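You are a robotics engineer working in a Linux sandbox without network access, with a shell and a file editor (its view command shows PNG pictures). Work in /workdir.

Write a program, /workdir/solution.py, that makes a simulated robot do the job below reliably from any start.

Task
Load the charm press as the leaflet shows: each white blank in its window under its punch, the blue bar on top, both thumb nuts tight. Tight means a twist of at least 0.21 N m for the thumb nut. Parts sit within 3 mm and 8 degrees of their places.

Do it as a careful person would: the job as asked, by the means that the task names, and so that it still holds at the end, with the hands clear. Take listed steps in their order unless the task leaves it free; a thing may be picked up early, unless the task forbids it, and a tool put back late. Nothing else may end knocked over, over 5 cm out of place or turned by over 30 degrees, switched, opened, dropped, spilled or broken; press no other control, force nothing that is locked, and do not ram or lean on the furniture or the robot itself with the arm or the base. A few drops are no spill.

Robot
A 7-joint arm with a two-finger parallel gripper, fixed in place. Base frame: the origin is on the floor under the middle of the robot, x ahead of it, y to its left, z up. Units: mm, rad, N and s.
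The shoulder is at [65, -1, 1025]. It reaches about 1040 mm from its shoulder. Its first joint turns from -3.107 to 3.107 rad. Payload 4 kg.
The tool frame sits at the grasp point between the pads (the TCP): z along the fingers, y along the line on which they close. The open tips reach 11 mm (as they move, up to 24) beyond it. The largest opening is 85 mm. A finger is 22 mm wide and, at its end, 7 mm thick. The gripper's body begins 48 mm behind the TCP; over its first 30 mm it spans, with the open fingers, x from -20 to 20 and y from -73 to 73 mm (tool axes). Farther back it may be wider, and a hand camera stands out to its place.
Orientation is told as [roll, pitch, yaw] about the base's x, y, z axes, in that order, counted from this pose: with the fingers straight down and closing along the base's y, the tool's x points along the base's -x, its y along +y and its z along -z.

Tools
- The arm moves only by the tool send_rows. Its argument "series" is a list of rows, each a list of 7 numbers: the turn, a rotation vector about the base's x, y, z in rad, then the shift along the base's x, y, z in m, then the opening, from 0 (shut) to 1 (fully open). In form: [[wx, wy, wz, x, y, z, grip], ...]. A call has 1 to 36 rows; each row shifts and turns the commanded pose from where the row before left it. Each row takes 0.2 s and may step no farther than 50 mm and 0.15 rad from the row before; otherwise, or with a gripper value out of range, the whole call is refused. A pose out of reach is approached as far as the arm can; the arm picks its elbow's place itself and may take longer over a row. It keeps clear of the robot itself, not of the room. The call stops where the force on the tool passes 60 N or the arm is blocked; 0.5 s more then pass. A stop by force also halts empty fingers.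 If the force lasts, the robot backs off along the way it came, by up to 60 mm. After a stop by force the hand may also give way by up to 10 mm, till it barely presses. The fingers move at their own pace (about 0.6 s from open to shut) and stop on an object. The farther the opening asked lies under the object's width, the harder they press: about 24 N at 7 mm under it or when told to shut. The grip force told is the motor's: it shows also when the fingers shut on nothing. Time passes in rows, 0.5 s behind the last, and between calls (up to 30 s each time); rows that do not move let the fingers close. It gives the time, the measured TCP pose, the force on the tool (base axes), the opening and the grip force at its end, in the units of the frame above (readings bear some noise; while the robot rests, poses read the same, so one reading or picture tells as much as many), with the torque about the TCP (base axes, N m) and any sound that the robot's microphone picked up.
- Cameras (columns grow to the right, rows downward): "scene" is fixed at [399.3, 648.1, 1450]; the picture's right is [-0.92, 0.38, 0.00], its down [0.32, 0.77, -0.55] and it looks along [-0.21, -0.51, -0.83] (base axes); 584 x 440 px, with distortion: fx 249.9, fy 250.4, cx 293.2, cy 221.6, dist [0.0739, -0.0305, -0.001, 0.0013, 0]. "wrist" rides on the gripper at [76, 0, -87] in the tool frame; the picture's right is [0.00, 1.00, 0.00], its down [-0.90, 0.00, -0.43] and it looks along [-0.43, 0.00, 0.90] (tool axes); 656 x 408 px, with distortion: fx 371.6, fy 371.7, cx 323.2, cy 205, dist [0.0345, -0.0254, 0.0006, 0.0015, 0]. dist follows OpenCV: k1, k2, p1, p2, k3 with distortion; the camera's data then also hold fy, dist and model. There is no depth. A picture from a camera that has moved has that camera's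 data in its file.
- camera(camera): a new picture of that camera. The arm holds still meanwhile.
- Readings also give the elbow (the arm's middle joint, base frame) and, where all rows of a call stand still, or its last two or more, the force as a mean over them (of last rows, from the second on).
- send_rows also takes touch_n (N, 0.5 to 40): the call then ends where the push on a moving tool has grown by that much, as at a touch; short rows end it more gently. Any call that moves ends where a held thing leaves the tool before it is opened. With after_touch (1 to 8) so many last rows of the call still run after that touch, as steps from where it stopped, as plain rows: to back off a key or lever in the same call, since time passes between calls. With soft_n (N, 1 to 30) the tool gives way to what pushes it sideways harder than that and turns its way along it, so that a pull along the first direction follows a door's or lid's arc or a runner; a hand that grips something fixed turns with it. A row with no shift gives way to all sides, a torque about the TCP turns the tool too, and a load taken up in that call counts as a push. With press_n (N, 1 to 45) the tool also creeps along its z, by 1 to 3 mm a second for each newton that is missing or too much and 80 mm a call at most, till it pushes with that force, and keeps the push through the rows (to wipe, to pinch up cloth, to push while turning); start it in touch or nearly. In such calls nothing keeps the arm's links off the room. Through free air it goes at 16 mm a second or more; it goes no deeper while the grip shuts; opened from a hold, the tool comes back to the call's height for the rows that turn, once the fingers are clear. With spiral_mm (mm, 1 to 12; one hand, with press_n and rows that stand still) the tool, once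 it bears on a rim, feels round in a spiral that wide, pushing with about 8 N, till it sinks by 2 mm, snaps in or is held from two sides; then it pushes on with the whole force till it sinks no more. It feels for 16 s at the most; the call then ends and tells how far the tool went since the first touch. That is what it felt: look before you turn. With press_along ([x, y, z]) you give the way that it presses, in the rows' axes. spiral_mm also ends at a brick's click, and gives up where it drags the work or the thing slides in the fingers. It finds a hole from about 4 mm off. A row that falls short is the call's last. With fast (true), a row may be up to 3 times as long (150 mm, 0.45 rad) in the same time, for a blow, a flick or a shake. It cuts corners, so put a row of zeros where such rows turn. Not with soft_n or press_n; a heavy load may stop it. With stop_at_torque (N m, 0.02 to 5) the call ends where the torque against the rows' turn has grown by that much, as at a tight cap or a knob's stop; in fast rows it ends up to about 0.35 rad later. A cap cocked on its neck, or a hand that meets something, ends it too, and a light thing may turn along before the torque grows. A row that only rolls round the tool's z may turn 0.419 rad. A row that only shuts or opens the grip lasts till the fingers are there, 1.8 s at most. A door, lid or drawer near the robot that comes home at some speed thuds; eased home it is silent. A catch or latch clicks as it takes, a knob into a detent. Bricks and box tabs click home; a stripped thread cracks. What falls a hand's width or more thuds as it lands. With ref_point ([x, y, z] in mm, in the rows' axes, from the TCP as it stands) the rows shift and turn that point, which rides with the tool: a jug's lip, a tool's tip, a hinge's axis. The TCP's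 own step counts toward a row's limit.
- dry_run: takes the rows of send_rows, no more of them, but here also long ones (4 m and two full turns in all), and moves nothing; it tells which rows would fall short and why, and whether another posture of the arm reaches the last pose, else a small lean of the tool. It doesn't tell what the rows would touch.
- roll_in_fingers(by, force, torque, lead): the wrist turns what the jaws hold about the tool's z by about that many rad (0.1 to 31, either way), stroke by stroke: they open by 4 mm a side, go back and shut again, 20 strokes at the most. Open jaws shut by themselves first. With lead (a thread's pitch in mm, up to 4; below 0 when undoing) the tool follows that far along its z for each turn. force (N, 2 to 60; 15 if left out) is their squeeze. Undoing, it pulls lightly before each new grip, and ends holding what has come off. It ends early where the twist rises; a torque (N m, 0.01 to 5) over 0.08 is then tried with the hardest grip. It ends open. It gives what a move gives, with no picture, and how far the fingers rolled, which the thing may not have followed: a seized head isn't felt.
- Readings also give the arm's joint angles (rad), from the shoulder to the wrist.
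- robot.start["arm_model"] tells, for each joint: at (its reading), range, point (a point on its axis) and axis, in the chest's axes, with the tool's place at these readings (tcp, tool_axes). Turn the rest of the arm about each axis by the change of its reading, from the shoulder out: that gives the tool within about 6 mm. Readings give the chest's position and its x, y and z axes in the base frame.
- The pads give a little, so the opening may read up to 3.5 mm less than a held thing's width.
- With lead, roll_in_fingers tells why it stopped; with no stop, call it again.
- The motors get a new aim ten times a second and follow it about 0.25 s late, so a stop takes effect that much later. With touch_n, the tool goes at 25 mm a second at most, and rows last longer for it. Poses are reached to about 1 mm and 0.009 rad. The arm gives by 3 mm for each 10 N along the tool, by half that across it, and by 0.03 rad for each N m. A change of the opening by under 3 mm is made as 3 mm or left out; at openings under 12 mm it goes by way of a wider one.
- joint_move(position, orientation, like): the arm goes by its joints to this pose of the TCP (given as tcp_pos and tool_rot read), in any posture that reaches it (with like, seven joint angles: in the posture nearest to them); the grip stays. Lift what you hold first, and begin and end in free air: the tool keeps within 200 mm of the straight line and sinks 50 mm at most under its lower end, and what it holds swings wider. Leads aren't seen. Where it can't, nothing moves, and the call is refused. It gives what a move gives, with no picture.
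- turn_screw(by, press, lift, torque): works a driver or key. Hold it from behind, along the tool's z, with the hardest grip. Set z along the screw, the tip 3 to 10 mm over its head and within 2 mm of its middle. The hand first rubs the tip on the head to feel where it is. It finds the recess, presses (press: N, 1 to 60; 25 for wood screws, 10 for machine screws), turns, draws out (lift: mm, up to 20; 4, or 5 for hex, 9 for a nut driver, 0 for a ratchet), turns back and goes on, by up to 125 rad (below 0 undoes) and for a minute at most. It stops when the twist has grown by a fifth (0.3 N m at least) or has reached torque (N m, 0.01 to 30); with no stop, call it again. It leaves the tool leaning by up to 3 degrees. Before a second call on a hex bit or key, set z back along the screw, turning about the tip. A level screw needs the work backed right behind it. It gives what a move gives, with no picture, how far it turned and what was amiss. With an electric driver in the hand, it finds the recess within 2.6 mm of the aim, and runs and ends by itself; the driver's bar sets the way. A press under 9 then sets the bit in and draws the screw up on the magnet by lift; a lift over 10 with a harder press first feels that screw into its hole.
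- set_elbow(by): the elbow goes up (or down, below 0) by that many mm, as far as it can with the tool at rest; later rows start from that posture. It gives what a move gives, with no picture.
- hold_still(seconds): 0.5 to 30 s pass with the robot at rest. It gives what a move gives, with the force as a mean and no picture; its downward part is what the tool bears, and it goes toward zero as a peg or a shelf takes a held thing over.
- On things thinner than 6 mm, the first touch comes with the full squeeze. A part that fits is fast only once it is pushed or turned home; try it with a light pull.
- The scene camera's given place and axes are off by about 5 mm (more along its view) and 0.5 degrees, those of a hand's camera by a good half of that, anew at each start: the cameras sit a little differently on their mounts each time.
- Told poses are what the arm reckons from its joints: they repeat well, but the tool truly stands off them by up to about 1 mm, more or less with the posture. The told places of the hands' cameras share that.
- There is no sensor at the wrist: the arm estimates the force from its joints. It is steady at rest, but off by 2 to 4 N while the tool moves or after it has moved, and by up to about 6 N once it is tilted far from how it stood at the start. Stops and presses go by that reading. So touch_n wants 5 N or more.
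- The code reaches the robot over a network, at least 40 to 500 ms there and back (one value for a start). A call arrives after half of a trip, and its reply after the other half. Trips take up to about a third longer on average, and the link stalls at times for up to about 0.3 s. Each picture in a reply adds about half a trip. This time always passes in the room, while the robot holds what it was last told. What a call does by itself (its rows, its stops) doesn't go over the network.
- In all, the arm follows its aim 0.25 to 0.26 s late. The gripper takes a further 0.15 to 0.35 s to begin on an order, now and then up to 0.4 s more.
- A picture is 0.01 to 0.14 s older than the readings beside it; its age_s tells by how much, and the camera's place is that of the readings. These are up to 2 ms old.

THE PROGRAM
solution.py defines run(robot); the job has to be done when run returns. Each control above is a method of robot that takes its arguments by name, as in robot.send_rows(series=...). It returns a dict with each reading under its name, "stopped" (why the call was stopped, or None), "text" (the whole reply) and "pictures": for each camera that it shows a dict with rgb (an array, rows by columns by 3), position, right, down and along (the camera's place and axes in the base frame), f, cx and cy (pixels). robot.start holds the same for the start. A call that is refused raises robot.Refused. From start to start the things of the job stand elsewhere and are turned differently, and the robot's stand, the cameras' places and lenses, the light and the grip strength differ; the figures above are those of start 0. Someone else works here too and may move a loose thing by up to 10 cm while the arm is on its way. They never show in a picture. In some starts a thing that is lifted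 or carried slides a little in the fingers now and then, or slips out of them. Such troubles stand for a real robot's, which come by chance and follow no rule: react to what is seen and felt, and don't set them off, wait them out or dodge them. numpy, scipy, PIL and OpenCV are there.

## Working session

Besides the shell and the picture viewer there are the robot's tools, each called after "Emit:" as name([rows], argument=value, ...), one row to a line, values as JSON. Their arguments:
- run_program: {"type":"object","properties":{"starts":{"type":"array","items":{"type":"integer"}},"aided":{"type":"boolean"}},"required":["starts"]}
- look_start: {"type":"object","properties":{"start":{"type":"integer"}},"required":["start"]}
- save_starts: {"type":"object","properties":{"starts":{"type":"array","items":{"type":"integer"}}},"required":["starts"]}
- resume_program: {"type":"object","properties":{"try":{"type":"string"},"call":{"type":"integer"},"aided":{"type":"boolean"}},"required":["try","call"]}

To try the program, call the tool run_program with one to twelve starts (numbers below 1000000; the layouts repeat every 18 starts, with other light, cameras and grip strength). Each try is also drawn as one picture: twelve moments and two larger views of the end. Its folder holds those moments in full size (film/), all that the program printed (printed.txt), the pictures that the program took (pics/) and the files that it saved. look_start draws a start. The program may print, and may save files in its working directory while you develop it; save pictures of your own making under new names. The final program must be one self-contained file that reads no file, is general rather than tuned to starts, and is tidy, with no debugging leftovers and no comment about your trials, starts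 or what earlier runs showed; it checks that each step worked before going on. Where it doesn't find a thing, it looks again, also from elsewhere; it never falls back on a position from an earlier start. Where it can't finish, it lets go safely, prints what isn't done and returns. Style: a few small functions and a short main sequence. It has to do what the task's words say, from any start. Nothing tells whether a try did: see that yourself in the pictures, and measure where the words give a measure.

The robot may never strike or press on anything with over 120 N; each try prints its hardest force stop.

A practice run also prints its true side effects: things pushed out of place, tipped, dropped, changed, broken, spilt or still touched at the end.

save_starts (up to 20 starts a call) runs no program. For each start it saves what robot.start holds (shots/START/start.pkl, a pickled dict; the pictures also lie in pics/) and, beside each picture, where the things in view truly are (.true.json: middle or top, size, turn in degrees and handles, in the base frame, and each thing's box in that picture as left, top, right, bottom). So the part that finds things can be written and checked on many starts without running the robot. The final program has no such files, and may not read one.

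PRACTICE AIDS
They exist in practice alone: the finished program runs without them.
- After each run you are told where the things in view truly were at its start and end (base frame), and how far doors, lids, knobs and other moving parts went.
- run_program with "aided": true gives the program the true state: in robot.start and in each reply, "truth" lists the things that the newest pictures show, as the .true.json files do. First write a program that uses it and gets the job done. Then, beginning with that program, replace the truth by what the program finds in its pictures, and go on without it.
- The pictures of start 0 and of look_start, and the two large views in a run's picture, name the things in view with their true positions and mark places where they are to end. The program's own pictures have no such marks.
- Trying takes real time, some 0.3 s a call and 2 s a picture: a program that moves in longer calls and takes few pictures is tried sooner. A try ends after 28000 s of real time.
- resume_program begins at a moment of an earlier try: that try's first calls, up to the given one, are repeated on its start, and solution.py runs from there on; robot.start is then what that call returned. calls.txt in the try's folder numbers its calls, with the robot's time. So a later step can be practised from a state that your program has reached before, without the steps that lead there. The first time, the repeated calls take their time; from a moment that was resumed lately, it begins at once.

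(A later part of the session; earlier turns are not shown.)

Emit:
run_program(starts=[41,42,43,44,45,46,47,48,49,50,51,52])

```text
start 41: the program ran to its end; ended at 1119 s after 416 calls; force stops 0; side effects: none; picture: runs/018_start41/film.png
truly, at the start (base frame, mm): anvil pad middle [656.0, 360.0, 741.0], turned 124.0 degrees; die plate middle [738.0, 162.0, 742.0], turned 89.0 degrees; heart blank middle [548.0, 484.0, 739.0], turned -71.0 degrees; heart punch middle [546.0, -120.0, 746.0], turned -74.0 degrees; bear blank middle [514.0, 335.0, 739.0], turned 179.0 degrees; bear punch middle [542.0, -262.0, 746.0], turned -1.0 degrees; star blank middle [533.0, 251.0, 739.0], turned -91.0 degrees; star punch middle [645.0, -89.0, 746.0], turned -129.0 degrees; clamp bar middle [548.0, 66.0, 741.0], turned -59.0 degrees; thumb nut middle [773.0, 2.0, 742.0], turned 163.0 degrees; thumb nut middle [738.0, -157.0, 742.0], turned 25.0 degrees
truly, at the end (base frame, mm): anvil pad middle [664.0, 99.0, 753.0], turned -90.0 degrees; die plate middle [663.0, 100.0, 766.0], turned -90.0 degrees; heart punch middle [663.0, 151.0, 779.0], turned -90.0 degrees; bear punch middle [665.0, 100.0, 779.0], turned -89.0 degrees; star punch middle [665.0, 49.0, 779.0], turned -90.0 degrees; clamp bar middle [663.0, 99.0, 796.0], turned -90.0 degrees; thumb nut middle [663.0, 11.0, 808.0], turned 102.0 degrees; thumb nut middle [663.0, 189.0, 809.0], turned 179.0 degrees; leaflet middle [979.0, 75.0, 868.0], turned -85.0 degrees
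The press is loaded and both thumb nuts are tight.

start 42: the program ran to its end; ended at 1068 s after 421 calls; force stops 0; side effects: none; picture: runs/018_start42/film.png
truly, at the start (base frame, mm): anvil pad middle [617.0, 506.0, 741.0], turned -119.0 degrees; die plate middle [628.0, 300.0, 742.0], turned -83.0 degrees; heart blank middle [442.0, 464.0, 739.0], turned 94.0 degrees; heart punch middle [469.0, 19.0, 746.0], turned 72.0 degrees; bear blank middle [344.0, 438.0, 739.0], turned -7.0 degrees; bear punch middle [420.0, 242.0, 746.0], turned -94.0 degrees; star blank middle [522.0, 407.0, 739.0], turned -96.0 degrees; star punch middle [385.0, 143.0, 746.0], turned -106.0 degrees; clamp bar middle [614.0, -13.0, 741.0], turned -91.0 degrees; thumb nut middle [359.0, 254.0, 742.0], turned 0.0 degrees; thumb nut middle [430.0, -136.0, 742.0], turned 145.0 degrees; bear ear middle [403.0, 685.0, 745.0], turned -90.0 degrees
truly, at the end (base frame, mm): die plate middle [513.0, 250.0, 766.0], turned -90.0 degrees; heart punch middle [513.0, 301.0, 779.0], turned -90.0 degrees; bear punch middle [515.0, 250.0, 779.0], turned -90.0 degrees; star punch middle [516.0, 199.0, 779.0], turned -90.0 degrees; clamp bar middle [513.0, 249.0, 796.0], turned -90.0 degrees; thumb nut middle [513.0, 161.0, 808.0], turned -108.0 degrees; thumb nut middle [513.0, 339.0, 809.0], turned -76.0 degrees; leaflet middle [822.0, 208.0, 868.0], turned -85.0 degrees
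The press is loaded and both thumb nuts are tight.

start 43: the program ran to its end; ended at 954 s after 408 calls; force stops 0; side effects: none; picture: runs/018_start43/film.png
truly, at the start (base frame, mm): anvil pad middle [506.0, 387.0, 741.0], turned 89.0 degrees; die plate middle [632.0, 412.0, 742.0], turned 98.0 degrees; heart blank middle [448.0, 548.0, 739.0], turned 111.0 degrees; heart punch middle [530.0, -107.0, 746.0], turned -109.0 degrees; bear blank middle [395.0, 254.0, 739.0], turned -129.0 degrees; bear punch middle [450.0, 175.0, 746.0], turned -116.0 degrees; star blank middle [474.0, 245.0, 739.0], turned -78.0 degrees; star punch middle [644.0, -144.0, 746.0], turned 145.0 degrees; clamp bar middle [702.0, 171.0, 741.0], turned -90.0 degrees; thumb nut middle [415.0, 31.0, 742.0], turned -20.0 degrees; thumb nut middle [632.0, -26.0, 742.0], turned -124.0 degrees
truly, at the end (base frame, mm): anvil pad middle [564.0, 200.0, 753.0], turned 90.0 degrees; die plate middle [563.0, 200.0, 766.0], turned -90.0 degrees; heart punch middle [563.0, 251.0, 779.0], turned -90.0 degrees; bear punch middle [565.0, 200.0, 779.0], turned -90.0 degrees; star punch middle [564.0, 148.0, 779.0], turned -162.0 degrees; clamp bar middle [563.0, 199.0, 796.0], turned -90.0 degrees; thumb nut middle [563.0, 111.0, 808.0], turned -162.0 degrees; thumb nut middle [563.0, 289.0, 810.0], turned 90.0 degrees; leaflet middle [866.0, 150.0, 868.0], turned -94.0 degrees
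The press is loaded and both thumb nuts are tight.

start 44: the program ran to its end; ended at 1012 s after 446 calls; force stops 0; side effects: none; picture: runs/018_start44/film.png
truly, at the start (base frame, mm): anvil pad middle [553.0, 391.0, 741.0], turned 152.0 degrees; die plate middle [550.0, 285.0, 742.0], turned 176.0 degrees; heart blank middle [353.0, 367.0, 739.0], turned -100.0 degrees; heart punch middle [442.0, -47.0, 746.0], turned 152.0 degrees; bear blank middle [362.0, 297.0, 739.0], turned -103.0 degrees; bear punch middle [390.0, 115.0, 746.0], turned -147.0 degrees; star blank middle [447.0, 214.0, 739.0], turned -90.0 degrees; star punch middle [347.0, -56.0, 746.0], turned -59.0 degrees; clamp bar middle [554.0, -223.0, 741.0], turned -100.0 degrees; thumb nut middle [480.0, -196.0, 742.0], turned 163.0 degrees; thumb nut middle [424.0, -184.0, 742.0], turned -115.0 degrees; bear ear middle [403.0, 535.0, 745.0], turned -90.0 degrees; party hat middle [508.0, 535.0, 753.0], turned -90.0 degrees
truly, at the end (base frame, mm): anvil pad middle [514.0, 99.0, 753.0], turned -90.0 degrees; die plate middle [513.0, 100.0, 766.0], turned -90.0 degrees; heart punch middle [513.0, 151.0, 779.0], turned -90.0 degrees; bear punch middle [515.0, 100.0, 779.0], turned -90.0 degrees; star punch middle [514.0, 51.0, 779.0], turned -18.0 degrees; clamp bar middle [513.0, 100.0, 796.0], turned -90.0 degrees; thumb nut middle [513.0, 189.0, 809.0], turned -17.0 degrees; thumb nut middle [513.0, 11.0, 808.0], turned -155.0 degrees; leaflet middle [835.0, 138.0, 868.0], turned -94.0 degrees
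Trying again: the fingers missed the star blank.
The press is loaded and both thumb nuts are tight.

start 45: the program ran to its end; ended at 1050 s after 446 calls; force stops 0; side effects: none; picture: runs/018_start45/film.png
truly, at the start (base frame, mm): anvil pad middle [631.0, 396.0, 741.0], turned -4.0 degrees; die plate middle [797.0, 255.0, 742.0], turned -89.0 degrees; heart blank middle [592.0, 103.0, 739.0], turned 10.0 degrees; heart punch middle [623.0, -69.0, 746.0], turned -40.0 degrees; bear blank middle [599.0, 511.0, 739.0], turned 180.0 degrees; bear punch middle [567.0, -151.0, 746.0], turned -174.0 degrees; star blank middle [522.0, 271.0, 739.0], turned -90.0 degrees; star punch middle [532.0, 21.0, 746.0], turned 18.0 degrees; clamp bar middle [738.0, 11.0, 741.0], turned 63.0 degrees; thumb nut middle [509.0, -118.0, 742.0], turned -169.0 degrees; thumb nut middle [547.0, -223.0, 742.0], turned 113.0 degrees
truly, at the end (base frame, mm): anvil pad middle [663.0, 151.0, 753.0], turned 90.0 degrees; die plate middle [663.0, 150.0, 766.0], turned -90.0 degrees; heart punch middle [663.0, 201.0, 779.0], turned -90.0 degrees; bear punch middle [665.0, 150.0, 779.0], turned -90.0 degrees; star punch middle [662.0, 101.0, 779.0], turned 54.0 degrees; clamp bar middle [663.0, 149.0, 796.0], turned -90.0 degrees; thumb nut middle [663.0, 61.0, 808.0], turned 78.0 degrees; thumb nut middle [663.0, 239.0, 810.0], turned -13.0 degrees; leaflet middle [947.0, 280.0, 868.0], turned -88.0 degrees
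The press is loaded and both thumb nuts are tight.

start 46: the program ran to its end; ended at 1009 s after 412 calls; force stops 0; side effects: none; picture: runs/018_start46/film.png
truly, at the start (base frame, mm): anvil pad middle [496.0, 464.0, 741.0], turned 80.0 degrees; die plate middle [627.0, 352.0, 742.0], turned 86.0 degrees; heart blank middle [368.0, 430.0, 739.0], turned -136.0 degrees; heart punch middle [446.0, 146.0, 746.0], turned -67.0 degrees; bear blank middle [340.0, 244.0, 739.0], turned 71.0 degrees; bear punch middle [366.0, 80.0, 746.0], turned -16.0 degrees; star blank middle [459.0, 311.0, 739.0], turned -109.0 degrees; star punch middle [424.0, -7.0, 746.0], turned 176.0 degrees; clamp bar middle [597.0, 28.0, 741.0], turned -112.0 degrees; thumb nut middle [634.0, -121.0, 742.0], turned -154.0 degrees; thumb nut middle [503.0, -55.0, 742.0], turned -102.0 degrees; leaflet middle [789.0, 59.0, 868.0], turned -91.0 degrees
truly, at the end (base frame, mm): anvil pad middle [514.0, 150.0, 753.0], turned 90.0 degrees; die plate middle [514.0, 150.0, 766.0], turned -90.0 degrees; heart punch middle [513.0, 201.0, 779.0], turned -91.0 degrees; bear punch middle [515.0, 150.0, 779.0], turned -89.0 degrees; star punch middle [515.0, 97.0, 779.0], turned -162.0 degrees; clamp bar middle [513.0, 150.0, 796.0], turned -90.0 degrees; thumb nut middle [513.0, 239.0, 809.0], turned 83.0 degrees; thumb nut middle [513.0, 61.0, 808.0], turned 158.0 degrees; leaflet middle [789.0, 59.0, 868.0], turned -91.0 degrees
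Trying again: the fingers met something on the way down to the die plate.
The press is loaded and both thumb nuts are tight.

start 47: the program ran to its end; ended at 1001 s after 405 calls; force stops 0; side effects: none; picture: runs/018_start47/film.png
truly, at the start (base frame, mm): anvil pad middle [619.0, 327.0, 741.0], turned -83.0 degrees; die plate middle [723.0, 250.0, 742.0], turned -84.0 degrees; heart blank middle [527.0, 416.0, 739.0], turned -29.0 degrees; heart punch middle [775.0, -105.0, 746.0], turned 170.0 degrees; bear blank middle [480.0, 346.0, 739.0], turned -153.0 degrees; bear punch middle [513.0, -115.0, 746.0], turned -146.0 degrees; star blank middle [527.0, 193.0, 739.0], turned -92.0 degrees; star punch middle [467.0, 11.0, 746.0], turned -59.0 degrees; clamp bar middle [698.0, 19.0, 741.0], turned 85.0 degrees; thumb nut middle [722.0, -222.0, 742.0], turned -150.0 degrees; thumb nut middle [692.0, -166.0, 742.0], turned -136.0 degrees
truly, at the end (base frame, mm): anvil pad middle [614.0, 100.0, 753.0], turned -90.0 degrees; die plate middle [613.0, 100.0, 766.0], turned -90.0 degrees; heart punch middle [612.0, 151.0, 779.0], turned -90.0 degrees; bear punch middle [615.0, 99.0, 779.0], turned -89.0 degrees; star punch middle [614.0, 51.0, 779.0], turned -18.0 degrees; clamp bar middle [613.0, 100.0, 796.0], turned -90.0 degrees; thumb nut middle [613.0, 189.0, 810.0], turned 91.0 degrees; thumb nut middle [613.0, 11.0, 808.0], turned 128.0 degrees; leaflet middle [889.0, 215.0, 868.0], turned -87.0 degrees
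The press is loaded and both thumb nuts are tight.

start 48: the program ran to its end; ended at 995 s after 415 calls; force stops 0; side effects: none; picture: runs/018_start48/film.png
truly, at the start (base frame, mm): anvil pad middle [651.0, 443.0, 741.0], turned -13.0 degrees; die plate middle [675.0, 314.0, 742.0], turned -172.0 degrees; heart blank middle [508.0, 34.0, 739.0], turned -5.0 degrees; heart punch middle [613.0, -128.0, 746.0], turned 133.0 degrees; bear blank middle [520.0, 283.0, 739.0], turned 148.0 degrees; bear punch middle [473.0, -230.0, 746.0], turned -111.0 degrees; star blank middle [490.0, 205.0, 739.0], turned -75.0 degrees; star punch middle [513.0, -62.0, 746.0], turned 83.0 degrees; clamp bar middle [756.0, 0.0, 741.0], turned -89.0 degrees; thumb nut middle [502.0, -158.0, 742.0], turned -174.0 degrees; thumb nut middle [729.0, 153.0, 742.0], turned -68.0 degrees
truly, at the end (base frame, mm): anvil pad middle [614.0, 100.0, 753.0], turned -90.0 degrees; die plate middle [613.0, 100.0, 766.0], turned -90.0 degrees; heart punch middle [612.0, 152.0, 779.0], turned -91.0 degrees; bear punch middle [615.0, 100.0, 779.0], turned -90.0 degrees; star punch middle [612.0, 48.0, 779.0], turned 126.0 degrees; clamp bar middle [613.0, 100.0, 796.0], turned -90.0 degrees; thumb nut middle [613.0, 189.0, 810.0], turned 18.0 degrees; thumb nut middle [613.0, 11.0, 808.0], turned 126.0 degrees; leaflet middle [911.0, 133.0, 868.0], turned -90.0 degrees
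Trying again: the fingers missed the thumb nut.
The press is loaded and both thumb nuts are tight.

start 49: the program ran to its end; ended at 1037 s after 440 calls; force stops 0; side effects: none; picture: runs/018_start49/film.png
truly, at the start (base frame, mm): anvil pad middle [499.0, 471.0, 741.0], turned 30.0 degrees; die plate middle [737.0, 314.0, 742.0], turned -89.0 degrees; heart blank middle [615.0, 452.0, 739.0], turned 3.0 degrees; heart punch middle [455.0, 256.0, 746.0], turned 7.0 degrees; bear blank middle [499.0, 199.0, 739.0], turned -12.0 degrees; bear punch middle [641.0, -137.0, 746.0], turned -87.0 degrees; star blank middle [520.0, 364.0, 739.0], turned -87.0 degrees; star punch middle [434.0, 55.0, 746.0], turned 36.0 degrees; clamp bar middle [676.0, 7.0, 741.0], turned -57.0 degrees; thumb nut middle [517.0, -29.0, 742.0], turned 133.0 degrees; thumb nut middle [693.0, 144.0, 742.0], turned -174.0 degrees
truly, at the end (base frame, mm): anvil pad middle [614.0, 250.0, 753.0], turned 90.0 degrees; die plate middle [613.0, 250.0, 766.0], turned -90.0 degrees; heart punch middle [612.0, 301.0, 779.0], turned -92.0 degrees; bear punch middle [615.0, 250.0, 779.0], turned -90.0 degrees; star punch middle [612.0, 201.0, 779.0], turned 54.0 degrees; clamp bar middle [613.0, 250.0, 796.0], turned -90.0 degrees; thumb nut middle [613.0, 339.0, 810.0], turned -13.0 degrees; thumb nut middle [613.0, 161.0, 808.0], turned 92.0 degrees; leaflet middle [934.0, 178.0, 868.0], turned -80.0 degrees
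Trying again: the part slipped out of the fingers.
The press is loaded and both thumb nuts are tight.

start 50: the program ran to its end; ended at 1047 s after 434 calls; force stops 0; side effects: none; picture: runs/018_start50/film.png
truly, at the start (base frame, mm): anvil pad middle [602.0, 496.0, 741.0], turned -164.0 degrees; die plate middle [753.0, 235.0, 742.0], turned -79.0 degrees; heart blank middle [643.0, 380.0, 739.0], turned -151.0 degrees; heart punch middle [491.0, 201.0, 746.0], turned -145.0 degrees; bear blank middle [563.0, 384.0, 739.0], turned 38.0 degrees; bear punch middle [564.0, 195.0, 746.0], turned -45.0 degrees; star blank middle [569.0, 305.0, 739.0], turned -107.0 degrees; star punch middle [506.0, 34.0, 746.0], turned 18.0 degrees; clamp bar middle [697.0, -120.0, 741.0], turned 28.0 degrees; thumb nut middle [604.0, -14.0, 742.0], turned -128.0 degrees; thumb nut middle [563.0, 110.0, 742.0], turned -66.0 degrees
truly, at the end (base frame, mm): anvil pad middle [664.0, 149.0, 753.0], turned 90.0 degrees; die plate middle [663.0, 150.0, 766.0], turned -90.0 degrees; heart punch middle [663.0, 201.0, 779.0], turned -89.0 degrees; bear punch middle [665.0, 150.0, 779.0], turned -90.0 degrees; star punch middle [663.0, 100.0, 779.0], turned 54.0 degrees; clamp bar middle [663.0, 149.0, 796.0], turned -90.0 degrees; thumb nut middle [663.0, 239.0, 809.0], turned 24.0 degrees; thumb nut middle [663.0, 61.0, 808.0], turned 130.0 degrees; leaflet middle [973.0, 155.0, 868.0], turned -102.0 degrees
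Trying again: the fingers missed the bear punch.
The press is loaded and both thumb nuts are tight.

start 51: the program ran to its end; ended at 1039 s after 439 calls; force stops 0; side effects: none; picture: runs/018_start51/film.png
truly, at the start (base frame, mm): anvil pad middle [512.0, 379.0, 741.0], turned -86.0 degrees; die plate middle [602.0, 246.0, 742.0], turned -99.0 degrees; heart blank middle [421.0, 346.0, 739.0], turned -76.0 degrees; heart punch middle [408.0, -85.0, 746.0], turned -76.0 degrees; bear blank middle [461.0, 536.0, 739.0], turned 11.0 degrees; bear punch middle [434.0, 33.0, 746.0], turned 82.0 degrees; star blank middle [334.0, 243.0, 739.0], turned -89.0 degrees; star punch middle [421.0, 214.0, 746.0], turned -11.0 degrees; clamp bar middle [638.0, -88.0, 741.0], turned 82.0 degrees; thumb nut middle [358.0, 183.0, 742.0], turned 11.0 degrees; thumb nut middle [361.0, 95.0, 742.0], turned -156.0 degrees
truly, at the end (base frame, mm): anvil pad middle [514.0, 150.0, 753.0], turned -90.0 degrees; die plate middle [513.0, 150.0, 766.0], turned -90.0 degrees; heart punch middle [513.0, 201.0, 779.0], turned -90.0 degrees; bear punch middle [515.0, 150.0, 779.0], turned -90.0 degrees; star punch middle [514.0, 101.0, 779.0], turned -18.0 degrees; clamp bar middle [513.0, 149.0, 796.0], turned -90.0 degrees; thumb nut middle [513.0, 61.0, 808.0], turned -165.0 degrees; thumb nut middle [513.0, 239.0, 810.0], turned 59.0 degrees; leaflet middle [823.0, 50.0, 868.0], turned -96.0 degrees
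Trying again: the anvil pad sits askew in the fingers.
Trying again: the arm does not reach where it has to go.
The press is loaded and both thumb nuts are tight.

start 52: the program ran to its end; ended at 990 s after 409 calls; force stops 0; side effects: none; picture: runs/018_start52/film.png
truly, at the start (base frame, mm): anvil pad middle [538.0, 383.0, 741.0], turned 47.0 degrees; die plate middle [699.0, 334.0, 742.0], turned -106.0 degrees; heart blank middle [482.0, 501.0, 739.0], turned 176.0 degrees; heart punch middle [442.0, 9.0, 746.0], turned -173.0 degrees; bear blank middle [466.0, 169.0, 739.0], turned 169.0 degrees; bear punch middle [515.0, -34.0, 746.0], turned 41.0 degrees; star blank middle [409.0, 250.0, 739.0], turned -83.0 degrees; star punch middle [637.0, 37.0, 746.0], turned 56.0 degrees; clamp bar middle [710.0, 81.0, 741.0], turned -86.0 degrees; thumb nut middle [627.0, 135.0, 742.0], turned 143.0 degrees; thumb nut middle [419.0, -120.0, 742.0], turned 36.0 degrees
truly, at the end (base frame, mm): anvil pad middle [564.0, 149.0, 753.0], turned 90.0 degrees; die plate middle [564.0, 150.0, 766.0], turned -90.0 degrees; heart punch middle [563.0, 202.0, 779.0], turned -90.0 degrees; bear punch middle [565.0, 150.0, 779.0], turned -90.0 degrees; star punch middle [563.0, 98.0, 779.0], turned 126.0 degrees; clamp bar middle [563.0, 150.0, 796.0], turned -90.0 degrees; thumb nut middle [563.0, 61.0, 808.0], turned 33.0 degrees; thumb nut middle [563.0, 239.0, 810.0], turned -107.0 degrees; leaflet middle [887.0, 63.0, 868.0], turned -84.0 degrees
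The press is loaded and both thumb nuts are tight.
```

```bash
cd /workdir/runs && for s in 41 42 43 44 45 46 47 48 49 50 51 52; do echo == $s $(grep "twist_withstood\|stands_proud thumb" 018_start$s/log.txt | awk '{print ($2=="twist_withstood") ? $3 : "p"$5}' | tr '\n' ' ') ff $(grep -o "ff [0-9.]*" 018_start$s/log.txt | awk '$2>10{s+=$2;n++}END{print s/n}'); done; grep "roll_in" 018_start43/log.txt | cut -c1-250; grep -B16 "twist_withstood" 018_start43/log.txt | awk '/twist_w/{print " => "$3; next} /^[0-9]/{for(i=1;i<=NF;i++){if($i=="w")w=$(i+1); if($i~/^M/)m=$i}; printf "%s/%s ", w, substr(m,2)}'
```

```text
== 41 p-0.2 p0.3 p0.6 p0.3 0.00 0.00 0.33 0.34 0.41 ff 26.9892
== 42 p0.0 p0.5 p0.9 p0.4 0.00 0.00 0.34 0.17 0.27 0.26 ff 25.2961
== 43 p0.2 p0.6 p0.6 p0.7 0.00 0.00 0.30 0.40 0.43 ff 26.206
== 44 p0.0 p0.3 p0.7 p0.6 0.00 0.00 0.34 0.14 0.24 0.26 ff 21.3946
== 45 p0.2 p0.5 p0.9 p0.5 0.00 0.00 0.20 0.34 0.44 0.54 ff 37.1243
== 46 p-0.1 p0.3 p0.6 p0.1 0.00 0.00 0.62 0.56 0.56 ff 37.3551
== 47 p0.0 p0.6 p0.8 p0.4 0.00 0.00 0.32 0.45 0.47 ff 35.3843
== 48 p0.2 p0.5 p0.9 p0.4 0.00 0.00 0.36 0.38 0.25 ff 27.2
== 49 p0.0 p0.5 p0.7 p0.4 0.00 0.00 0.44 0.25 0.17 0.33 ff 25.4521
== 50 p0.0 p0.2 p0.7 p0.4 0.00 0.00 0.52 0.00 0.49 0.40 ff 32.8651
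== 51 p0.2 p0.4 p0.9 p0.5 0.00 0.00 0.47 0.50 0.66 ff 39.5616
== 52 p-0.1 p0.5 p0.8 p0.3 0.00 0.00 0.60 0.45 0.39 ff 34.6364
293 roll_in_fingers by=30.0 force=15 torque=0.42 lead=1.25 t 547.2 [561.6 289.  832.4] F [ 1.1  2.1 -0.5] M-0.08 w 44.5 ff 0.1  fingers rolled: 15.882 | strokes: 6
294 roll_in_fingers by=17.795873246482586 force=15 torque=0.42 lead=1.25 t 619.5 [562.  288.9 830.8] F [ 1.2 -0.3  0. ] M-0.13 w 44.1 ff 0.0  fingers rolled: 15.708 | strokes: 6
295 roll_in_fingers by=2.0878732464825855 force=15 torque=0.42 lead=1.25 t 635.5 [561.6 288.7 830.8] F [-0.8  0.  -0.3] M-0.19 w 44.1 ff 0.0  fingers rolled: 2.094 | strokes: 2
304 roll_in_fingers by=30.0 force=15 torque=0.42 lead=1.25 t 717.6 [561.9 111.4 832.8] F [1.3 2.6 0.6] M-0.09 w 44.1 ff 0.0  fingers rolled: 16.057 | strokes: 6
305 roll_in_fingers by=17.620873246482585 force=15 torque=0.42 lead=1.25 t 777.0 [562.7 111.  830.9] F [ 0.4  2.1 -0.1] M-0.12 w 44.1 ff 0.0  fingers rolled: 12.566 | strokes: 5
306 roll_in_fingers by=5.054873246482584 force=15 torque=0.42 lead=1.25 t 807.9 [562.6 111.5 830.3] F [ 1.3  1.2 -1.5] M-0.12 w 44.1 ff 0.1  fingers rolled: 5.061 | strokes: 3
29.6/0.07 29.6/-0.04 29.6/-0.03 29.6/0.15 29.6/-0.16 29.6/-0.07 29.6/0.01 29.6/-0.01 29.6/0.03 29.6/-0.15 29.6/0.11 29.6/-0.09 29.6/0.13 29.6/-0.01 29.6/0.04 46.0/0.04  => 0.00
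29.3/-0.16 29.3/-0.02 29.3/-0.02 29.3/-0.01 29.3/-0.01 29.3/0.06 29.3/-0.03 29.3/0.01 29.3/0.13 29.3/0.06 29.3/-0.03 29.3/-0.04 29.3/-0.14 29.3/0.08 29.3/0.20 46.4/-0.13  => 0.00
28.9/0.05 29.3/0.10 28.3/0.05 28.9/0.22 29.3/0.31 29.6/0.29 29.6/-0.03 30.0/0.07 30.0/-0.17 29.3/-0.08 28.3/0.07 28.9/0.21 29.3/0.14 29.3/0.39 29.6/0.10 45.6/-0.10  => 0.30
28.9/0.00 29.6/-0.05 29.3/0.10 28.3/0.06 29.3/0.31 29.6/0.33 30.0/0.15 30.0/-0.12 29.6/-0.06 28.9/-0.20 28.9/0.21 29.6/0.31 30.0/0.24 30.0/0.01 29.6/-0.18 46.0/-0.03  => 0.40
28.9/0.33 29.3/0.47 29.6/0.25 30.0/-0.09 30.0/-0.05 29.6/-0.27 28.9/-0.23 28.9/0.30 29.6/0.03 30.0/0.35 30.0/0.17 29.6/-0.08 28.9/-0.42 28.9/0.44 29.3/0.30 46.4/-0.09  => 0.43
```

```bash
cd /workdir/runs && grep -n -B14 -A14 "TROUBLE" 018_start51/log.txt | cut -c1-210 | head -70
```

```text
27-25 > n=4 d=[0.4, -3.6, -82.1] g=64 t 78.7 [510.4 409.6 789.4] F [-1.5 -0.6  0.5] M-0.04 w 64.4 ff 0.1  
28-26 > touch_n=8 n=9 d=[0.0, 0.0, -32.0] g=64 t 81.2 [510.9 409.5 757.6] F [ 1.  -0.9  1.4] M0.05 w 64.4 ff 0.1  
29-27 > n=1 d=[0.0, 0.0, 0.0] g=0 t 83.2 [511.  409.6 757.9] F [ 1.2 -1.1  1.6] M0.03 w 48.6 ff 42.0  
30-28 camera
31-   # fit __init__ anvil pad [ 0.   1.   0.3 -0.  -0.  -1.8] 0.35
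32-29 > n=2 d=[-0.1, 0.2, 25.0] g=0 t 84.7 [511.1 409.5 782.6] F [ 0.2 -1.7 -0.2] M0.01 w 48.6 ff 41.7  
33-30 camera
34-   # fit follow anvil pad [ 0. -0. -0.  0.  0.  0.] 0.44
35-31 > n=4 d=[0.0, 0.0, 89.2] g=0 t 86.6 [509.9 410.1 872.1] F [-0.1 -0.5 -0.7] M-0.14 w 48.6 ff 42.3  
36-32 > n=9 d=[2.1, -228.8, 0.0] g=0 t 89.1 [512.6 181.  871.9] F [ 1.1 -1.5  0.7] M-0.22 w 48.3 ff 41.9  
37-33 > n=4 d=[0.0, 0.0, -77.1] g=0 t 90.6 [514.  180.  797.8] F [ 0.9 -4.2  8.1] M-0.21 w 47.9 ff 40.2  
38-34 > n=2 d=[-1.1, 0.6, -2.9] g=0 t 91.7 [513.7 179.6 794.9] F [ 2.2 -5.   9. ] M-0.29 w 47.9 ff 39.8  
39-35 camera
40-   # fit follow anvil pad [ 0.  -0.2 -0.  -0.   0.   0.2] 0.02
41:   # TROUBLE the anvil pad sits askew in the fingers
42-36 > n=4 d=[0.0, 0.0, 76.9] g=0 t 94.6 [511.1 181.4 869.1] F [ 1.4 -0.6  0.1] M-0.27 w 47.9 ff 40.1  
43-37 > n=2 d=[2.1, -1.5, 2.9] g=0 t 95.7 [513.9 180.3 871.5] F [ 0.4 -0.5 -0.2] M-0.05 w 47.9 ff 40.0  
44-38 > n=9 d=[-3.1, 230.0, 0.0] g=0 t 98.3 [510.3 410.  871.2] F [ 0.  -1.2 -0.9] M-0.05 w 47.9 ff 39.8  
45-39 > n=5 d=[0.0, 0.0, -93.9] g=0 t 100.1 [511.4 411.  782. ] F [ 1.4 -0.5  7.3] M-0.23 w 47.9 ff 40.1  
46-40 > n=2 d=[-1.2, -1.1, -3.9] g=0 t 101.2 [511.4 410.8 782.1] F [ 2.1 -0.3 13. ] M-0.19 w 47.9 ff 40.2  
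47-41 > n=2 d=[-1.2, -0.9, -4.0] g=0 t 102.3 [511.2 411.2 781.7] F [ 1.9 -0.3 18.1] M-0.17 w 47.9 ff 40.2  
48:   # TROUBLE the arm does not reach where it has to go
49-42 > n=2 d=[-1.0, -1.3, -3.6] g=0 t 103.4 [511.  412.  780.7] F [ 2.9  1.9 19.4] M-0.14 w 47.9 ff 40.1  
50-43 > n=2 d=[-0.8, -2.1, -2.6] g=0 t 104.5 [510.8 412.5 779.3] F [ 4.   4.7 20.9] M-0.12 w 47.9 ff 40.2  
51-44 > n=2 d=[-0.6, -2.6, -1.2] g=0 t 105.6 [509.5 409.2 777.3] F [ 3.   4.4 18.9] M-0.13 w 47.9 ff 40.3  
52-45 > touch_n=6 n=14 d=[0.0, 0.0, -26.0] g=0 t 108.6 [507.9 407.7 755.7] F [ 0.2 -2.2  3.1] M-0.10 w 47.9 ff 39.8 STOP row 12: TOUCH
53-46 > n=1 d=[0.0, 0.0, 0.0] g=64 t 110.2 [508.1 407.7 755.7] F [ 0.7 -2.   2.5] M-0.10 w 64.0 ff 0.1  
54-47 > n=5 d=[0.0, 0.0, 116.3] g=64 t 111.9 [508.4 407.4 872.2] F [ 0.4 -1.   0.7] M-0.21 w 64.0 ff 0.0  
55-48 > n=25 d=[-40.6, 51.9, 131.9] g=85 t 117.6 [ 467.8  460.  1003.9] F [0.3 0.3 1.1] M-0.04 w 85.0 ff 0.1  
56-49 camera
57-50 > n=25 d=[37.2, 13.7, -132.0] g=85 t 126.0 [505.2 473.7 872.3] F [ 0.6 -1.9  2.2] M-0.08 w 85.0 ff 0.0  
58-51 camera
59-   # approach anvil pad 0.83 [505.8 442.7 734.    0.    0.   93.7] hold [ 31.    0.   24.1   0.    0.  180. ] w 48.0 64.0 turn 3.14 lean [ 0. -0.  0.]
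60-52 > n=4 d=[-1.1, -0.2, -82.4] g=64 t 129.3 [503.9 473.3 789. ] F [-0.1 -1.   1.6] M-0.13 w 64.0 ff 0.0  
61-53 > touch_n=8 n=9 d=[0.0, 0.0, -32.0] g=64 t 131.8 [503.9 473.5 757. ] F [ 1.4 -0.8  0.6] M-0.11 w 64.0 ff 0.1  
62-54 > n=1 d=[0.0, 0.0, 0.0] g=0 t 133.6 [503.8 473.5 756.8] F [ 1.3 -0.9  1. ] M-0.08 w 47.9 ff 41.8  
```

```bash
cd /workdir/dev && grep -il "crack" ../runs/018*/log.txt | head; grep -h "sound" ../runs/018*/log.txt | sed 's/.*sound/sound/' | sort | uniq -c | head; cat show.py | head -30; grep -c SLID ../runs/018*/log.txt | tr '\n' ' '; grep -h SLID ../runs/018*/log.txt | head -40
```

```text
import sys,pickle,glob
exec(open('/workdir/dev/main.py').read())
from lib import save
def P6(p): return np.r_[p[:3,3],np.degrees(Rotation.from_matrix(p[:3,:3]).as_rotvec())].round(1)
np.set_printoptions(precision=2,suppress=True,linewidth=170)
def dump(run): return pickle.load(open(f'/workdir/runs/{run}/dump.pkl','rb'))
def view_of(D,n,seat=None):
    v=D['views'][n]; V=View(v['pic']); V.camera=V.camera@(D['seat'] if seat is None else seat); V.hide_fingers(v['width']); V.balance(D['wood']); V.rgb=v['pic']['rgb']; V.width=v['width']; return V
def draw(V,items,k=2,crop=None,label=''):
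    im=cv2.resize(V.rgb,None,fx=k,fy=k,interpolation=cv2.INTER_CUBIC)
    for sh,p,col in items:
        pts,_,_=V.shape_edges(sh,p)
        for u in V.project(apply(p,pts)): cv2.circle(im,tuple(np.int32(((u+.5)*k-.5)*16)),8,col,-1,cv2.LINE_AA,4)
    if crop: im=im[int(crop[1]*k):int(crop[3]*k),int(crop[0]*k):int(crop[2]*k)].copy()
    cv2.putText(im,label,(4,16),0,.55,(0,255,255),2); return im
def grid(ims,c,name='a'):
    ims=list(ims)
    while len(ims)%c: ims.append(ims[0]*0)
    save(name,np.vstack([np.hstack(ims[i:i+c]) for i in range(0,len(ims),c)]))
if __name__=='__main__':
    D=dump(sys.argv[1]); k=float(sys.argv[2]); c=int(sys.argv[3]); crop=eval(sys.argv[4]); ims=[]
    for n in map(int,sys.argv[5:]):
        V=view_of(D,n); ims.append(draw(V,[(SHAPES.get(f[2][0],BASE),f[4],(0,255,0) if f[1] in('follow','__init__','<genexpr>','held_pose') else (0,255,255)) for f in D['fits'] if f[0]==n and f[2]],k,crop,str(n)))
    grid(ims,c)
../runs/018_start41/log.txt:1 ../runs/018_start42/log.txt:1 ../runs/018_start43/log.txt:0 ../runs/018_start44/log.txt:0 ../runs/018_start45/log.txt:1 ../runs/018_start46/log.txt:2 ../runs/018_start47/log.txt:0 ../runs/018_start48/log.txt:0 ../runs/018_start49/log.txt:2 ../runs/018_start50/log.txt:0 ../runs/018_start51/log.txt:0 ../runs/018_start52/log.txt:1    # SLID heart blank [ 3.2  0.4 -1. ] [-0.8 -2.8 -3.4] 0.86
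   # SLID star blank [ 3.9 -0.4  1.3] [ 1.3 -5.5 -3.9] 0.68
   # SLID anvil pad [-3.7  0.  -0.1] [0.8 1.3 0.3] 0.68
   # SLID heart blank [-1.6 -0.  -1. ] [-0.1  3.2  0.7] 0.81
   # SLID clamp bar [0.1 0.  0.4] [-0.1  4.2 -0.1] 0.76
   # SLID bear blank [1.1 0.4 0.5] [ 1.   4.2 -1.5] 0.82
   # SLID heart punch [ 4.  -0.8  0.3] [-2.3  1.3  3.5] 0.65
   # SLID bear blank [ 1.3 -0.  -0.9] [ 1.2 -0.7  0.8] 0.76
```

```bash
cd /workdir/dev && export OMP_NUM_THREADS=1 && python3 show.py 018_start51 1 2 0 28 30 35 51 2>&1 | tail -3
```

```text
(no output)
```

View /workdir/pics/a.png

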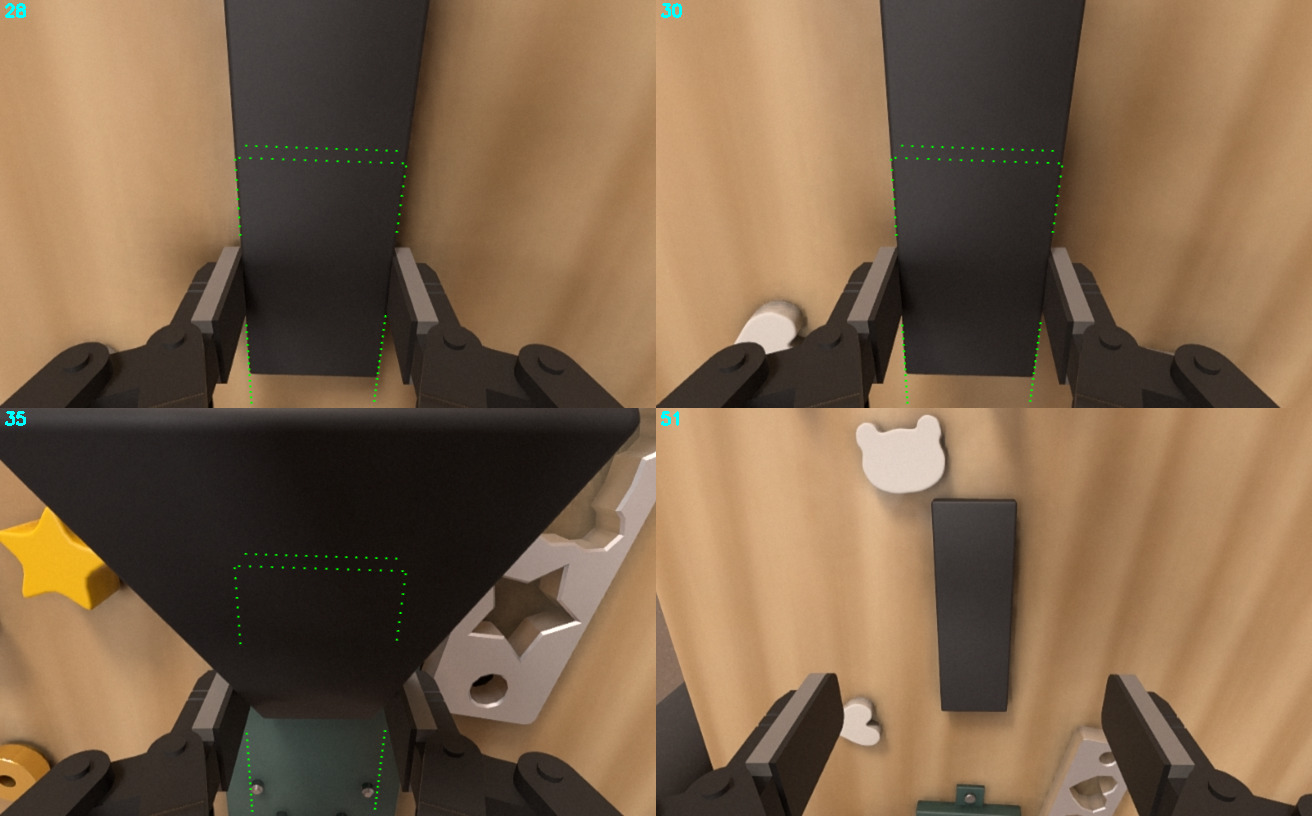

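```bash
cd /workdir/runs && cat 015_*/log.txt 018_*/log.txt 014_*/log.txt | grep "fit __init__" | awk '{k=$4" "$5; a[k]=a[k]" "$NF}END{for(k in a){n=split(a[k],v," "); asort(v); s=""; for(i=1;i<=n;i++) s=s" "v[i]; print k":"s}}' 2>/dev/null | cut -c1-170 || true
python3 - <<'EOF'
import glob,re,collections
for who in ('__init__','follow','sits','frame_in'):
    D=collections.defaultdict(list)
    for f in glob.glob('/workdir/runs/01[458]_*/log.txt'):
        for l in open(f):
            m=re.match(r'   # fit (\S+) (.*?) \[.*\] (\S+)',l)
            if m and m[1]==who: D[m[2]].append(float(m[3]))
    print(who)
    for k,v in D.items(): v=sorted(v); print('  ',k,v[:6],'med',v[len(v)//2],len(v))
EOF
```

```text
die plate: 0.66 0.70 0.70 0.71 0.71 0.73 0.73 0.73 0.74 0.74 0.75 0.76 0.76 0.76 0.78 0.78 0.78 0.79 0.79 0.80 0.80 0.83
bear punch: 0.43 0.44 0.45 0.46 0.48 0.48 0.49 0.50 0.50 0.50 0.50 0.52 0.52 0.55 0.56 0.61 0.62 0.67 0.72 0.72 0.72 0.76
star punch: 0.56 0.61 0.64 0.66 0.67 0.68 0.69 0.70 0.70 0.70 0.71 0.72 0.72 0.72 0.73 0.74 0.77 0.77 0.77 0.78 0.78 0.79
heart punch: 0.42 0.48 0.50 0.51 0.52 0.53 0.54 0.56 0.56 0.56 0.60 0.61 0.62 0.64 0.65 0.67 0.68 0.72 0.73 0.74 0.74 0.82
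anvil pad: 0.35 0.61 0.63 0.69 0.74 0.74 0.75 0.75 0.77 0.80 0.80 0.81 0.81 0.81 0.82 0.82 0.83 0.84 0.86 0.88 0.89 0.90 0.95
clamp bar: 0.70 0.70 0.71 0.71 0.72 0.72 0.73 0.74 0.74 0.75 0.75 0.76 0.76 0.77 0.77 0.77 0.77 0.78 0.78 0.80 0.80 0.81 0.82
bear blank: 0.52 0.53 0.56 0.59 0.59 0.61 0.61 0.61 0.62 0.63 0.63 0.64 0.64 0.64 0.65 0.66 0.68 0.68 0.71 0.71 0.72 0.74
thumb nut: 0.48 0.49 0.51 0.51 0.51 0.51 0.52 0.52 0.52 0.53 0.54 0.54 0.54 0.54 0.54 0.55 0.55 0.55 0.56 0.56 0.57 0.58 0.59 0.59 0.59 0.60 0.60 0.60 0.60 0.60 0.61 0.61
heart blank: 0.49 0.53 0.56 0.57 0.57 0.58 0.59 0.61 0.61 0.62 0.63 0.64 0.66 0.66 0.67 0.68 0.68 0.68 0.69 0.72 0.79 0.83
star blank: 0.54 0.55 0.57 0.60 0.62 0.62 0.63 0.63 0.63 0.64 0.64 0.65 0.65 0.65 0.66 0.67 0.68 0.68 0.70 0.70 0.71 0.71
__init__
   anvil pad [0.35, 0.61, 0.63, 0.69, 0.74, 0.74] med 0.81 23
   die plate [0.66, 0.7, 0.7, 0.71, 0.71, 0.73] med 0.76 22
   star blank [0.54, 0.55, 0.57, 0.6, 0.62, 0.62] med 0.65 22
   bear blank [0.52, 0.53, 0.56, 0.59, 0.59, 0.61] med 0.64 22
   heart blank [0.49, 0.53, 0.56, 0.57, 0.57, 0.58] med 0.64 22
   bear punch [0.43, 0.44, 0.45, 0.46, 0.48, 0.48] med 0.52 22
   star punch [0.56, 0.61, 0.64, 0.66, 0.67, 0.68] med 0.72 22
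   heart punch [0.42, 0.48, 0.5, 0.51, 0.52, 0.53] med 0.61 22
   clamp bar [0.7, 0.7, 0.71, 0.71, 0.72, 0.72] med 0.76 23
   thumb nut [0.48, 0.49, 0.51, 0.51, 0.51, 0.51] med 0.59 45
follow
   anvil pad [0.02, 0.38, 0.41, 0.42, 0.44, 0.49] med 0.64 68
   die plate [0.32, 0.37, 0.6, 0.6, 0.64, 0.65] med 0.72 66
   star blank [0.27, 0.61, 0.64, 0.65, 0.65, 0.66] med 0.73 66
   bear blank [0.4, 0.4, 0.51, 0.53, 0.54, 0.54] med 0.68 66
   heart blank [0.17, 0.25, 0.52, 0.54, 0.55, 0.55] med 0.68 66
   bear punch [0.45, 0.46, 0.46, 0.47, 0.49, 0.5] med 0.67 66
   star punch [0.63, 0.65, 0.66, 0.66, 0.66, 0.69] med 0.75 66
   heart punch [0.11, 0.52, 0.54, 0.57, 0.58, 0.59] med 0.65 66
   clamp bar [0.45, 0.63, 0.64, 0.69, 0.7, 0.7] med 0.77 66
   thumb nut [0.46, 0.46, 0.47, 0.48, 0.48, 0.48] med 0.55 133
sits
   anvil pad [0.59, 0.61, 0.63, 0.65, 0.67, 0.69] med 0.75 22
   die plate [0.74, 0.75, 0.76, 0.77, 0.77, 0.77] med 0.8 22
   star blank [0.45, 0.49, 0.49, 0.52, 0.52, 0.53] med 0.54 22
   bear blank [0.52, 0.52, 0.55, 0.55, 0.55, 0.55] med 0.59 22
   heart blank [0.37, 0.47, 0.49, 0.5, 0.53, 0.53] med 0.56 22
   bear punch [0.75, 0.76, 0.77, 0.77, 0.78, 0.78] med 0.81 22
   star punch [0.78, 0.79, 0.8, 0.8, 0.8, 0.81] med 0.82 22
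   heart punch [0.71, 0.72, 0.73, 0.74, 0.75, 0.76] med 0.8 22
   clamp bar [0.77, 0.77, 0.78, 0.79, 0.8, 0.81] med 0.82 22
   thumb nut [0.18, 0.51, 0.57, 0.58, 0.58, 0.58] med 0.64 45
frame_in
   base [0.49, 0.57, 0.6, 0.6, 0.62, 0.63] med 0.81 220
   die plate [0.58, 0.62, 0.63, 0.64, 0.66, 0.67] med 0.79 264
```

```bash
cd /workdir/runs && grep -n -B7 -A22 "TROUBLE" 018_start49/log.txt | cut -c1-190 | head -34; grep -n -B3 -A8 "TROUBLE" 018_start46/log.txt | cut -c1-190 | head -14
```

```text
303-   # approach clamp bar 0.78 [676.1   6.7 735.1   0.    0.  -57.1] hold [-32.    0.   26.2   0.    0.   -0. ] w 32.0 48.0 turn 0.00 lean [ 0. -0.  0.]
304-220 > n=4 d=[0.0, -1.2, -80.2] g=48 t 393.3 [657.8  33.2 792.6] F [ 0.3 -1.9  0.5] M0.13 w 47.9 ff 0.1  
305-221 > touch_n=8 n=9 d=[0.0, 0.0, -32.0] g=48 t 395.8 [658.   33.2 760.1] F [ 0.5 -1.5 -1.5] M0.21 w 47.9 ff 0.2  
306-222 > n=1 d=[0.0, 0.0, 0.0] g=0 t 397.7 [657.9  33.3 760.2] F [ 0.2 -1.4 -1.4] M0.12 w 31.9 ff 27.1  
307-223 camera
308-   # fit __init__ clamp bar [ 0.3  0.   0.6 -0.  -0.   0.1] 0.70
309-224 > n=2 d=[0.6, -0.7, 26.0] g=0 t 399.3 [658.8  32.6 787. ] F [ 1.  -1.1 -0.8] M0.01 w 9.9 ff 2.0 STOP row 2: the held thing left the tool; the commanded pose is now the measured one
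310:   # TROUBLE the part slipped out of the fingers
311-225 > n=4 d=[0.0, 0.0, 86.1] g=0 t 400.7 [658.8  32.4 873.2] F [1.2 0.2 0.1] M0.09 w 0.0 ff 22.0  
312-226 > n=30 d=[-91.1, 87.6, 131.9] g=85 t 407.4 [ 567.6  119.9 1004.7] F [-0.1 -1.3 -1.5] M0.13 w 85.1 ff 0.0  
313-227 camera
314-228 > n=30 d=[89.7, -86.4, -131.5] g=85 t 414.9 [657.6  34.2 873.4] F [ 1.6 -0.2 -0.9] M0.16 w 85.1 ff 0.2  
315-229 camera
316-   # approach clamp bar 0.81 [676.1   6.9 735.1   0.    0.  -56.7] hold [-32.    0.   26.2   0.    0.   -0. ] w 32.0 48.0 turn 0.00 lean [ 0. -0.  0.]
317-230 > n=4 d=[0.6, -1.1, -80.4] g=48 t 417.1 [658.2  33.  792.9] F [ 1.  -1.  -0.4] M0.06 w 48.3 ff 0.1  
318-231 > touch_n=8 n=9 d=[0.0, 0.0, -32.0] g=48 t 419.5 [657.8  32.7 759.5] F [1.6 0.  0.4] M0.14 w 48.3 ff 0.1  
319-232 > n=1 d=[0.0, 0.0, 0.0] g=0 t 421.5 [657.7  32.4 759.8] F [ 2.   0.  -1.7] M0.02 w 31.9 ff 26.9  
320-233 camera
321-   # fit __init__ clamp bar [-0.5 -0.2  0.7 -0.   0.  -0.2] 0.72
322-234 > n=2 d=[0.4, 0.7, 26.4] g=0 t 422.8 [658.6  33.2 786.4] F [ 1.6 -2.1 -3. ] M0.13 w 31.9 ff 27.0  
323-235 camera
324-   # fit follow clamp bar [-0.   0.1  0.   0.   0.   0.1] 0.76
325-236 > n=4 d=[0.0, 0.0, 86.9] g=0 t 424.6 [658.2  33.6 873.6] F [ 1.6 -0.9 -3.2] M-0.04 w 31.9 ff 27.0  
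326-237 > n=10 d=[-45.8, 247.7, 0.0] g=0 t 427.2 [612.4 281.9 873.7] F [ 1.7 -1.  -2.1] M0.01 w 31.9 ff 26.9  
327-238 > n=2 d=[0.0, 0.0, -12.0] g=0 t 428.3 [612.4 281.2 861.2] F [ 0.8 -1.1 -1.7] M0.09 w 31.9 ff 26.7  
328-239 camera
329-   # fit follow clamp bar [-0.  -0.1 -0.  -0.  -0.  -0.1] 0.71
330-   # fit frame_in base [0.2 0.4 0.  0.  0.  0.1] 0.75
331-240 > n=2 d=[0.6, -0.5, -13.0] g=0 t 429.6 [613.2 280.9 848.1] F [ 1.  -0.7 -3.9] M0.10 w 31.9 ff 26.8  
332-241 camera
60-   # approach die plate 0.71 [628.7 353.5 735.5   0.    0.   86.3] hold [ 32.   -0.   23.4   0.    0.  180. ] w 51.7 67.7 turn 0.00 lean [ 0. -0.  0.]
61-49 > n=4 d=[-0.7, -2.1, -82.9] g=67 t 118.2 [631.1 384.4 790.7] F [-0.1  0.6  2. ] M0.03 w 68.4 ff 0.0  
62-50 > touch_n=8 n=9 d=[0.0, 0.0, -32.0] g=67 t 121.1 [631.2 384.6 766. ] F [0.4 0.1 1.9] M-0.26 w 68.4 ff 0.8 STOP row 9: TOUCH
63:   # TROUBLE the fingers met something on the way down to the die plate
64-51 > n=5 d=[0.0, 0.0, 107.5] g=67 t 122.8 [630.4 384.6 873.9] F [-0.5  0.9  0.3] M-0.06 w 68.4 ff 0.1  
65-52 > n=2 d=[-0.5, 0.8, 0.0] g=85 t 124.0 [630.1 385.3 873.6] F [ 1.9 -0.1 -0.2] M-0.08 w 85.2 ff 0.1  
66-53 camera
67-54 > n=2 d=[0.0, -0.5, -0.3] g=85 t 126.9 [630.1 385.4 872.6] F [ 2.4  0.4 -0.7] M-0.08 w 85.2 ff 0.1  
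68-55 camera
69-56 > n=3 d=[-10.5, 53.4, 0.8] g=85 t 130.1 [619.3 438.5 873.2] F [0.5 1.4 0.4] M-0.04 w 85.2 ff 0.1  
70-57 camera
71-   # approach die plate 0.72 [618.3 407.8 735.5   0.    0.   86. ] hold [ 32.    0.   23.4   0.    0.  180. ] w 51.7 67.7 turn 0.00 lean [ 0. -0.  0.]
```

```bash
cd /workdir && ls runs | head -30 | tr '\n' ' '; ls runs/001*/pics runs/002*/pics runs/003*/pics 2>/dev/null | grep png | head -40 | tr '\n' ' '; cat dev/x1.py | head -30; cat dev/lib.py | grep -n "def "
```

```text
002_start1 003_start15 004_start15 005_start4 005_start9 006_start0 006_start1 006_start2 006_start3 006_start5 006_start6 006_start7 006_start8 007_start10 007_start11 007_start12 007_start13 007_start14 007_start15 007_start16 007_start17 008_start15 009_start2 010_start2 011_start18 011_start19 011_start21 011_start22 011_start23 011_start24 000_scene.png 000_wrist.png 000_scene.png 000_wrist.png 002_wrist.png 004_wrist.png 007_wrist.png 009_wrist.png 011_wrist.png 014_wrist.png 016_wrist.png 018_wrist.png 021_wrist.png 023_wrist.png 025_wrist.png 028_wrist.png 030_wrist.png 032_wrist.png 035_wrist.png 037_wrist.png def run(robot):
    robot=Log(robot); arm=Arm(robot); say=robot.say
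    for t in robot.start['truth']: robot.truth[t['name']]=t
    T=dict(robot.truth); P=lambda n: flat(*T[n]['centre'][:2],735,np.radians(T[n]['yaw']))
    arm.unwind(flat(450,150,1050))
    def over(x,y,z,yaw=pi): return leaned(flat(x,y,z,yaw)@DOWN)
    arm.grip(0)
    for x,y,z in [(513,150,745.3),(400,-220,735),(370,440,735),(680,-230,735)][:int(3)]:
        arm.move(over(x,y,880)); arm.move(over(x,y,z+36))
        arm.move(over(x,y,z+15),1.0,touch_n=6); say('touch',arm.tool[2,3]-z)
        robot.hold_still(seconds=.5)
        r=robot.camera(camera='wrist'); say(View(r['pictures']['wrist']).tool[:3,3])
        arm.move(raised(arm.tool,3),1.0); robot.hold_still(seconds=.5)
        arm.move(over(x,y,880))
    for n,d in [('anvil pad',(-30,0)),('die plate',(30,0)),('heart punch',(0,-25)),('star blank',(0,25)),('clamp bar',(0,-30))]:
        x,y=T[n]['centre'][:2]; z=T[n]['foot_top_z'][1]
        if n=='die plate': x,y=apply(P(n),[27,0,0])[:2]
        arm.move(over(x,y,880)); arm.move(over(x,y,z+36))
        arm.move(over(x,y,z+15),1.5,touch_n=6)
        arm.move(flat(*d)@arm.tool,4,press_n=10,press_along=[0,0,-1])
        arm.rise(880); robot.camera(camera='wrist'); say(n,d,T[n]['centre'],T[n]['yaw'],robot.truth[n]['centre'],robot.truth[n]['yaw'])
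6:    def __init__(s,p,fix=np.zeros(6)):
12:    def set(s,fix):
14:    def proj(s,P):
18:    def back(s,uv,z):
22:    def ortho(s,c,yaw,z,w,h,res):
27:def sample(img,uv):
29:def save(n,im): cv2.imwrite('/workdir/pics/'+n+'.png',np.ascontiguousarray(im[:,:,::-1]))
30:def resample(poly,step):
36:def rect(l,w): return np.array([[l,w],[-l,w],[-l,-w],[l,-w]])/2
37:def rz(a): return Rot.from_rotvec([0,0,a]).as_matrix()
38:def fmask(uv):
41:def edges(V,P,T,r):
50:def grid(im,w,h,res,step=10):
56:def data(s): return pickle.load(open(glob.glob(f'/workdir/runs/00[567]_start{s}/views.pkl')[0],'rb'))
```

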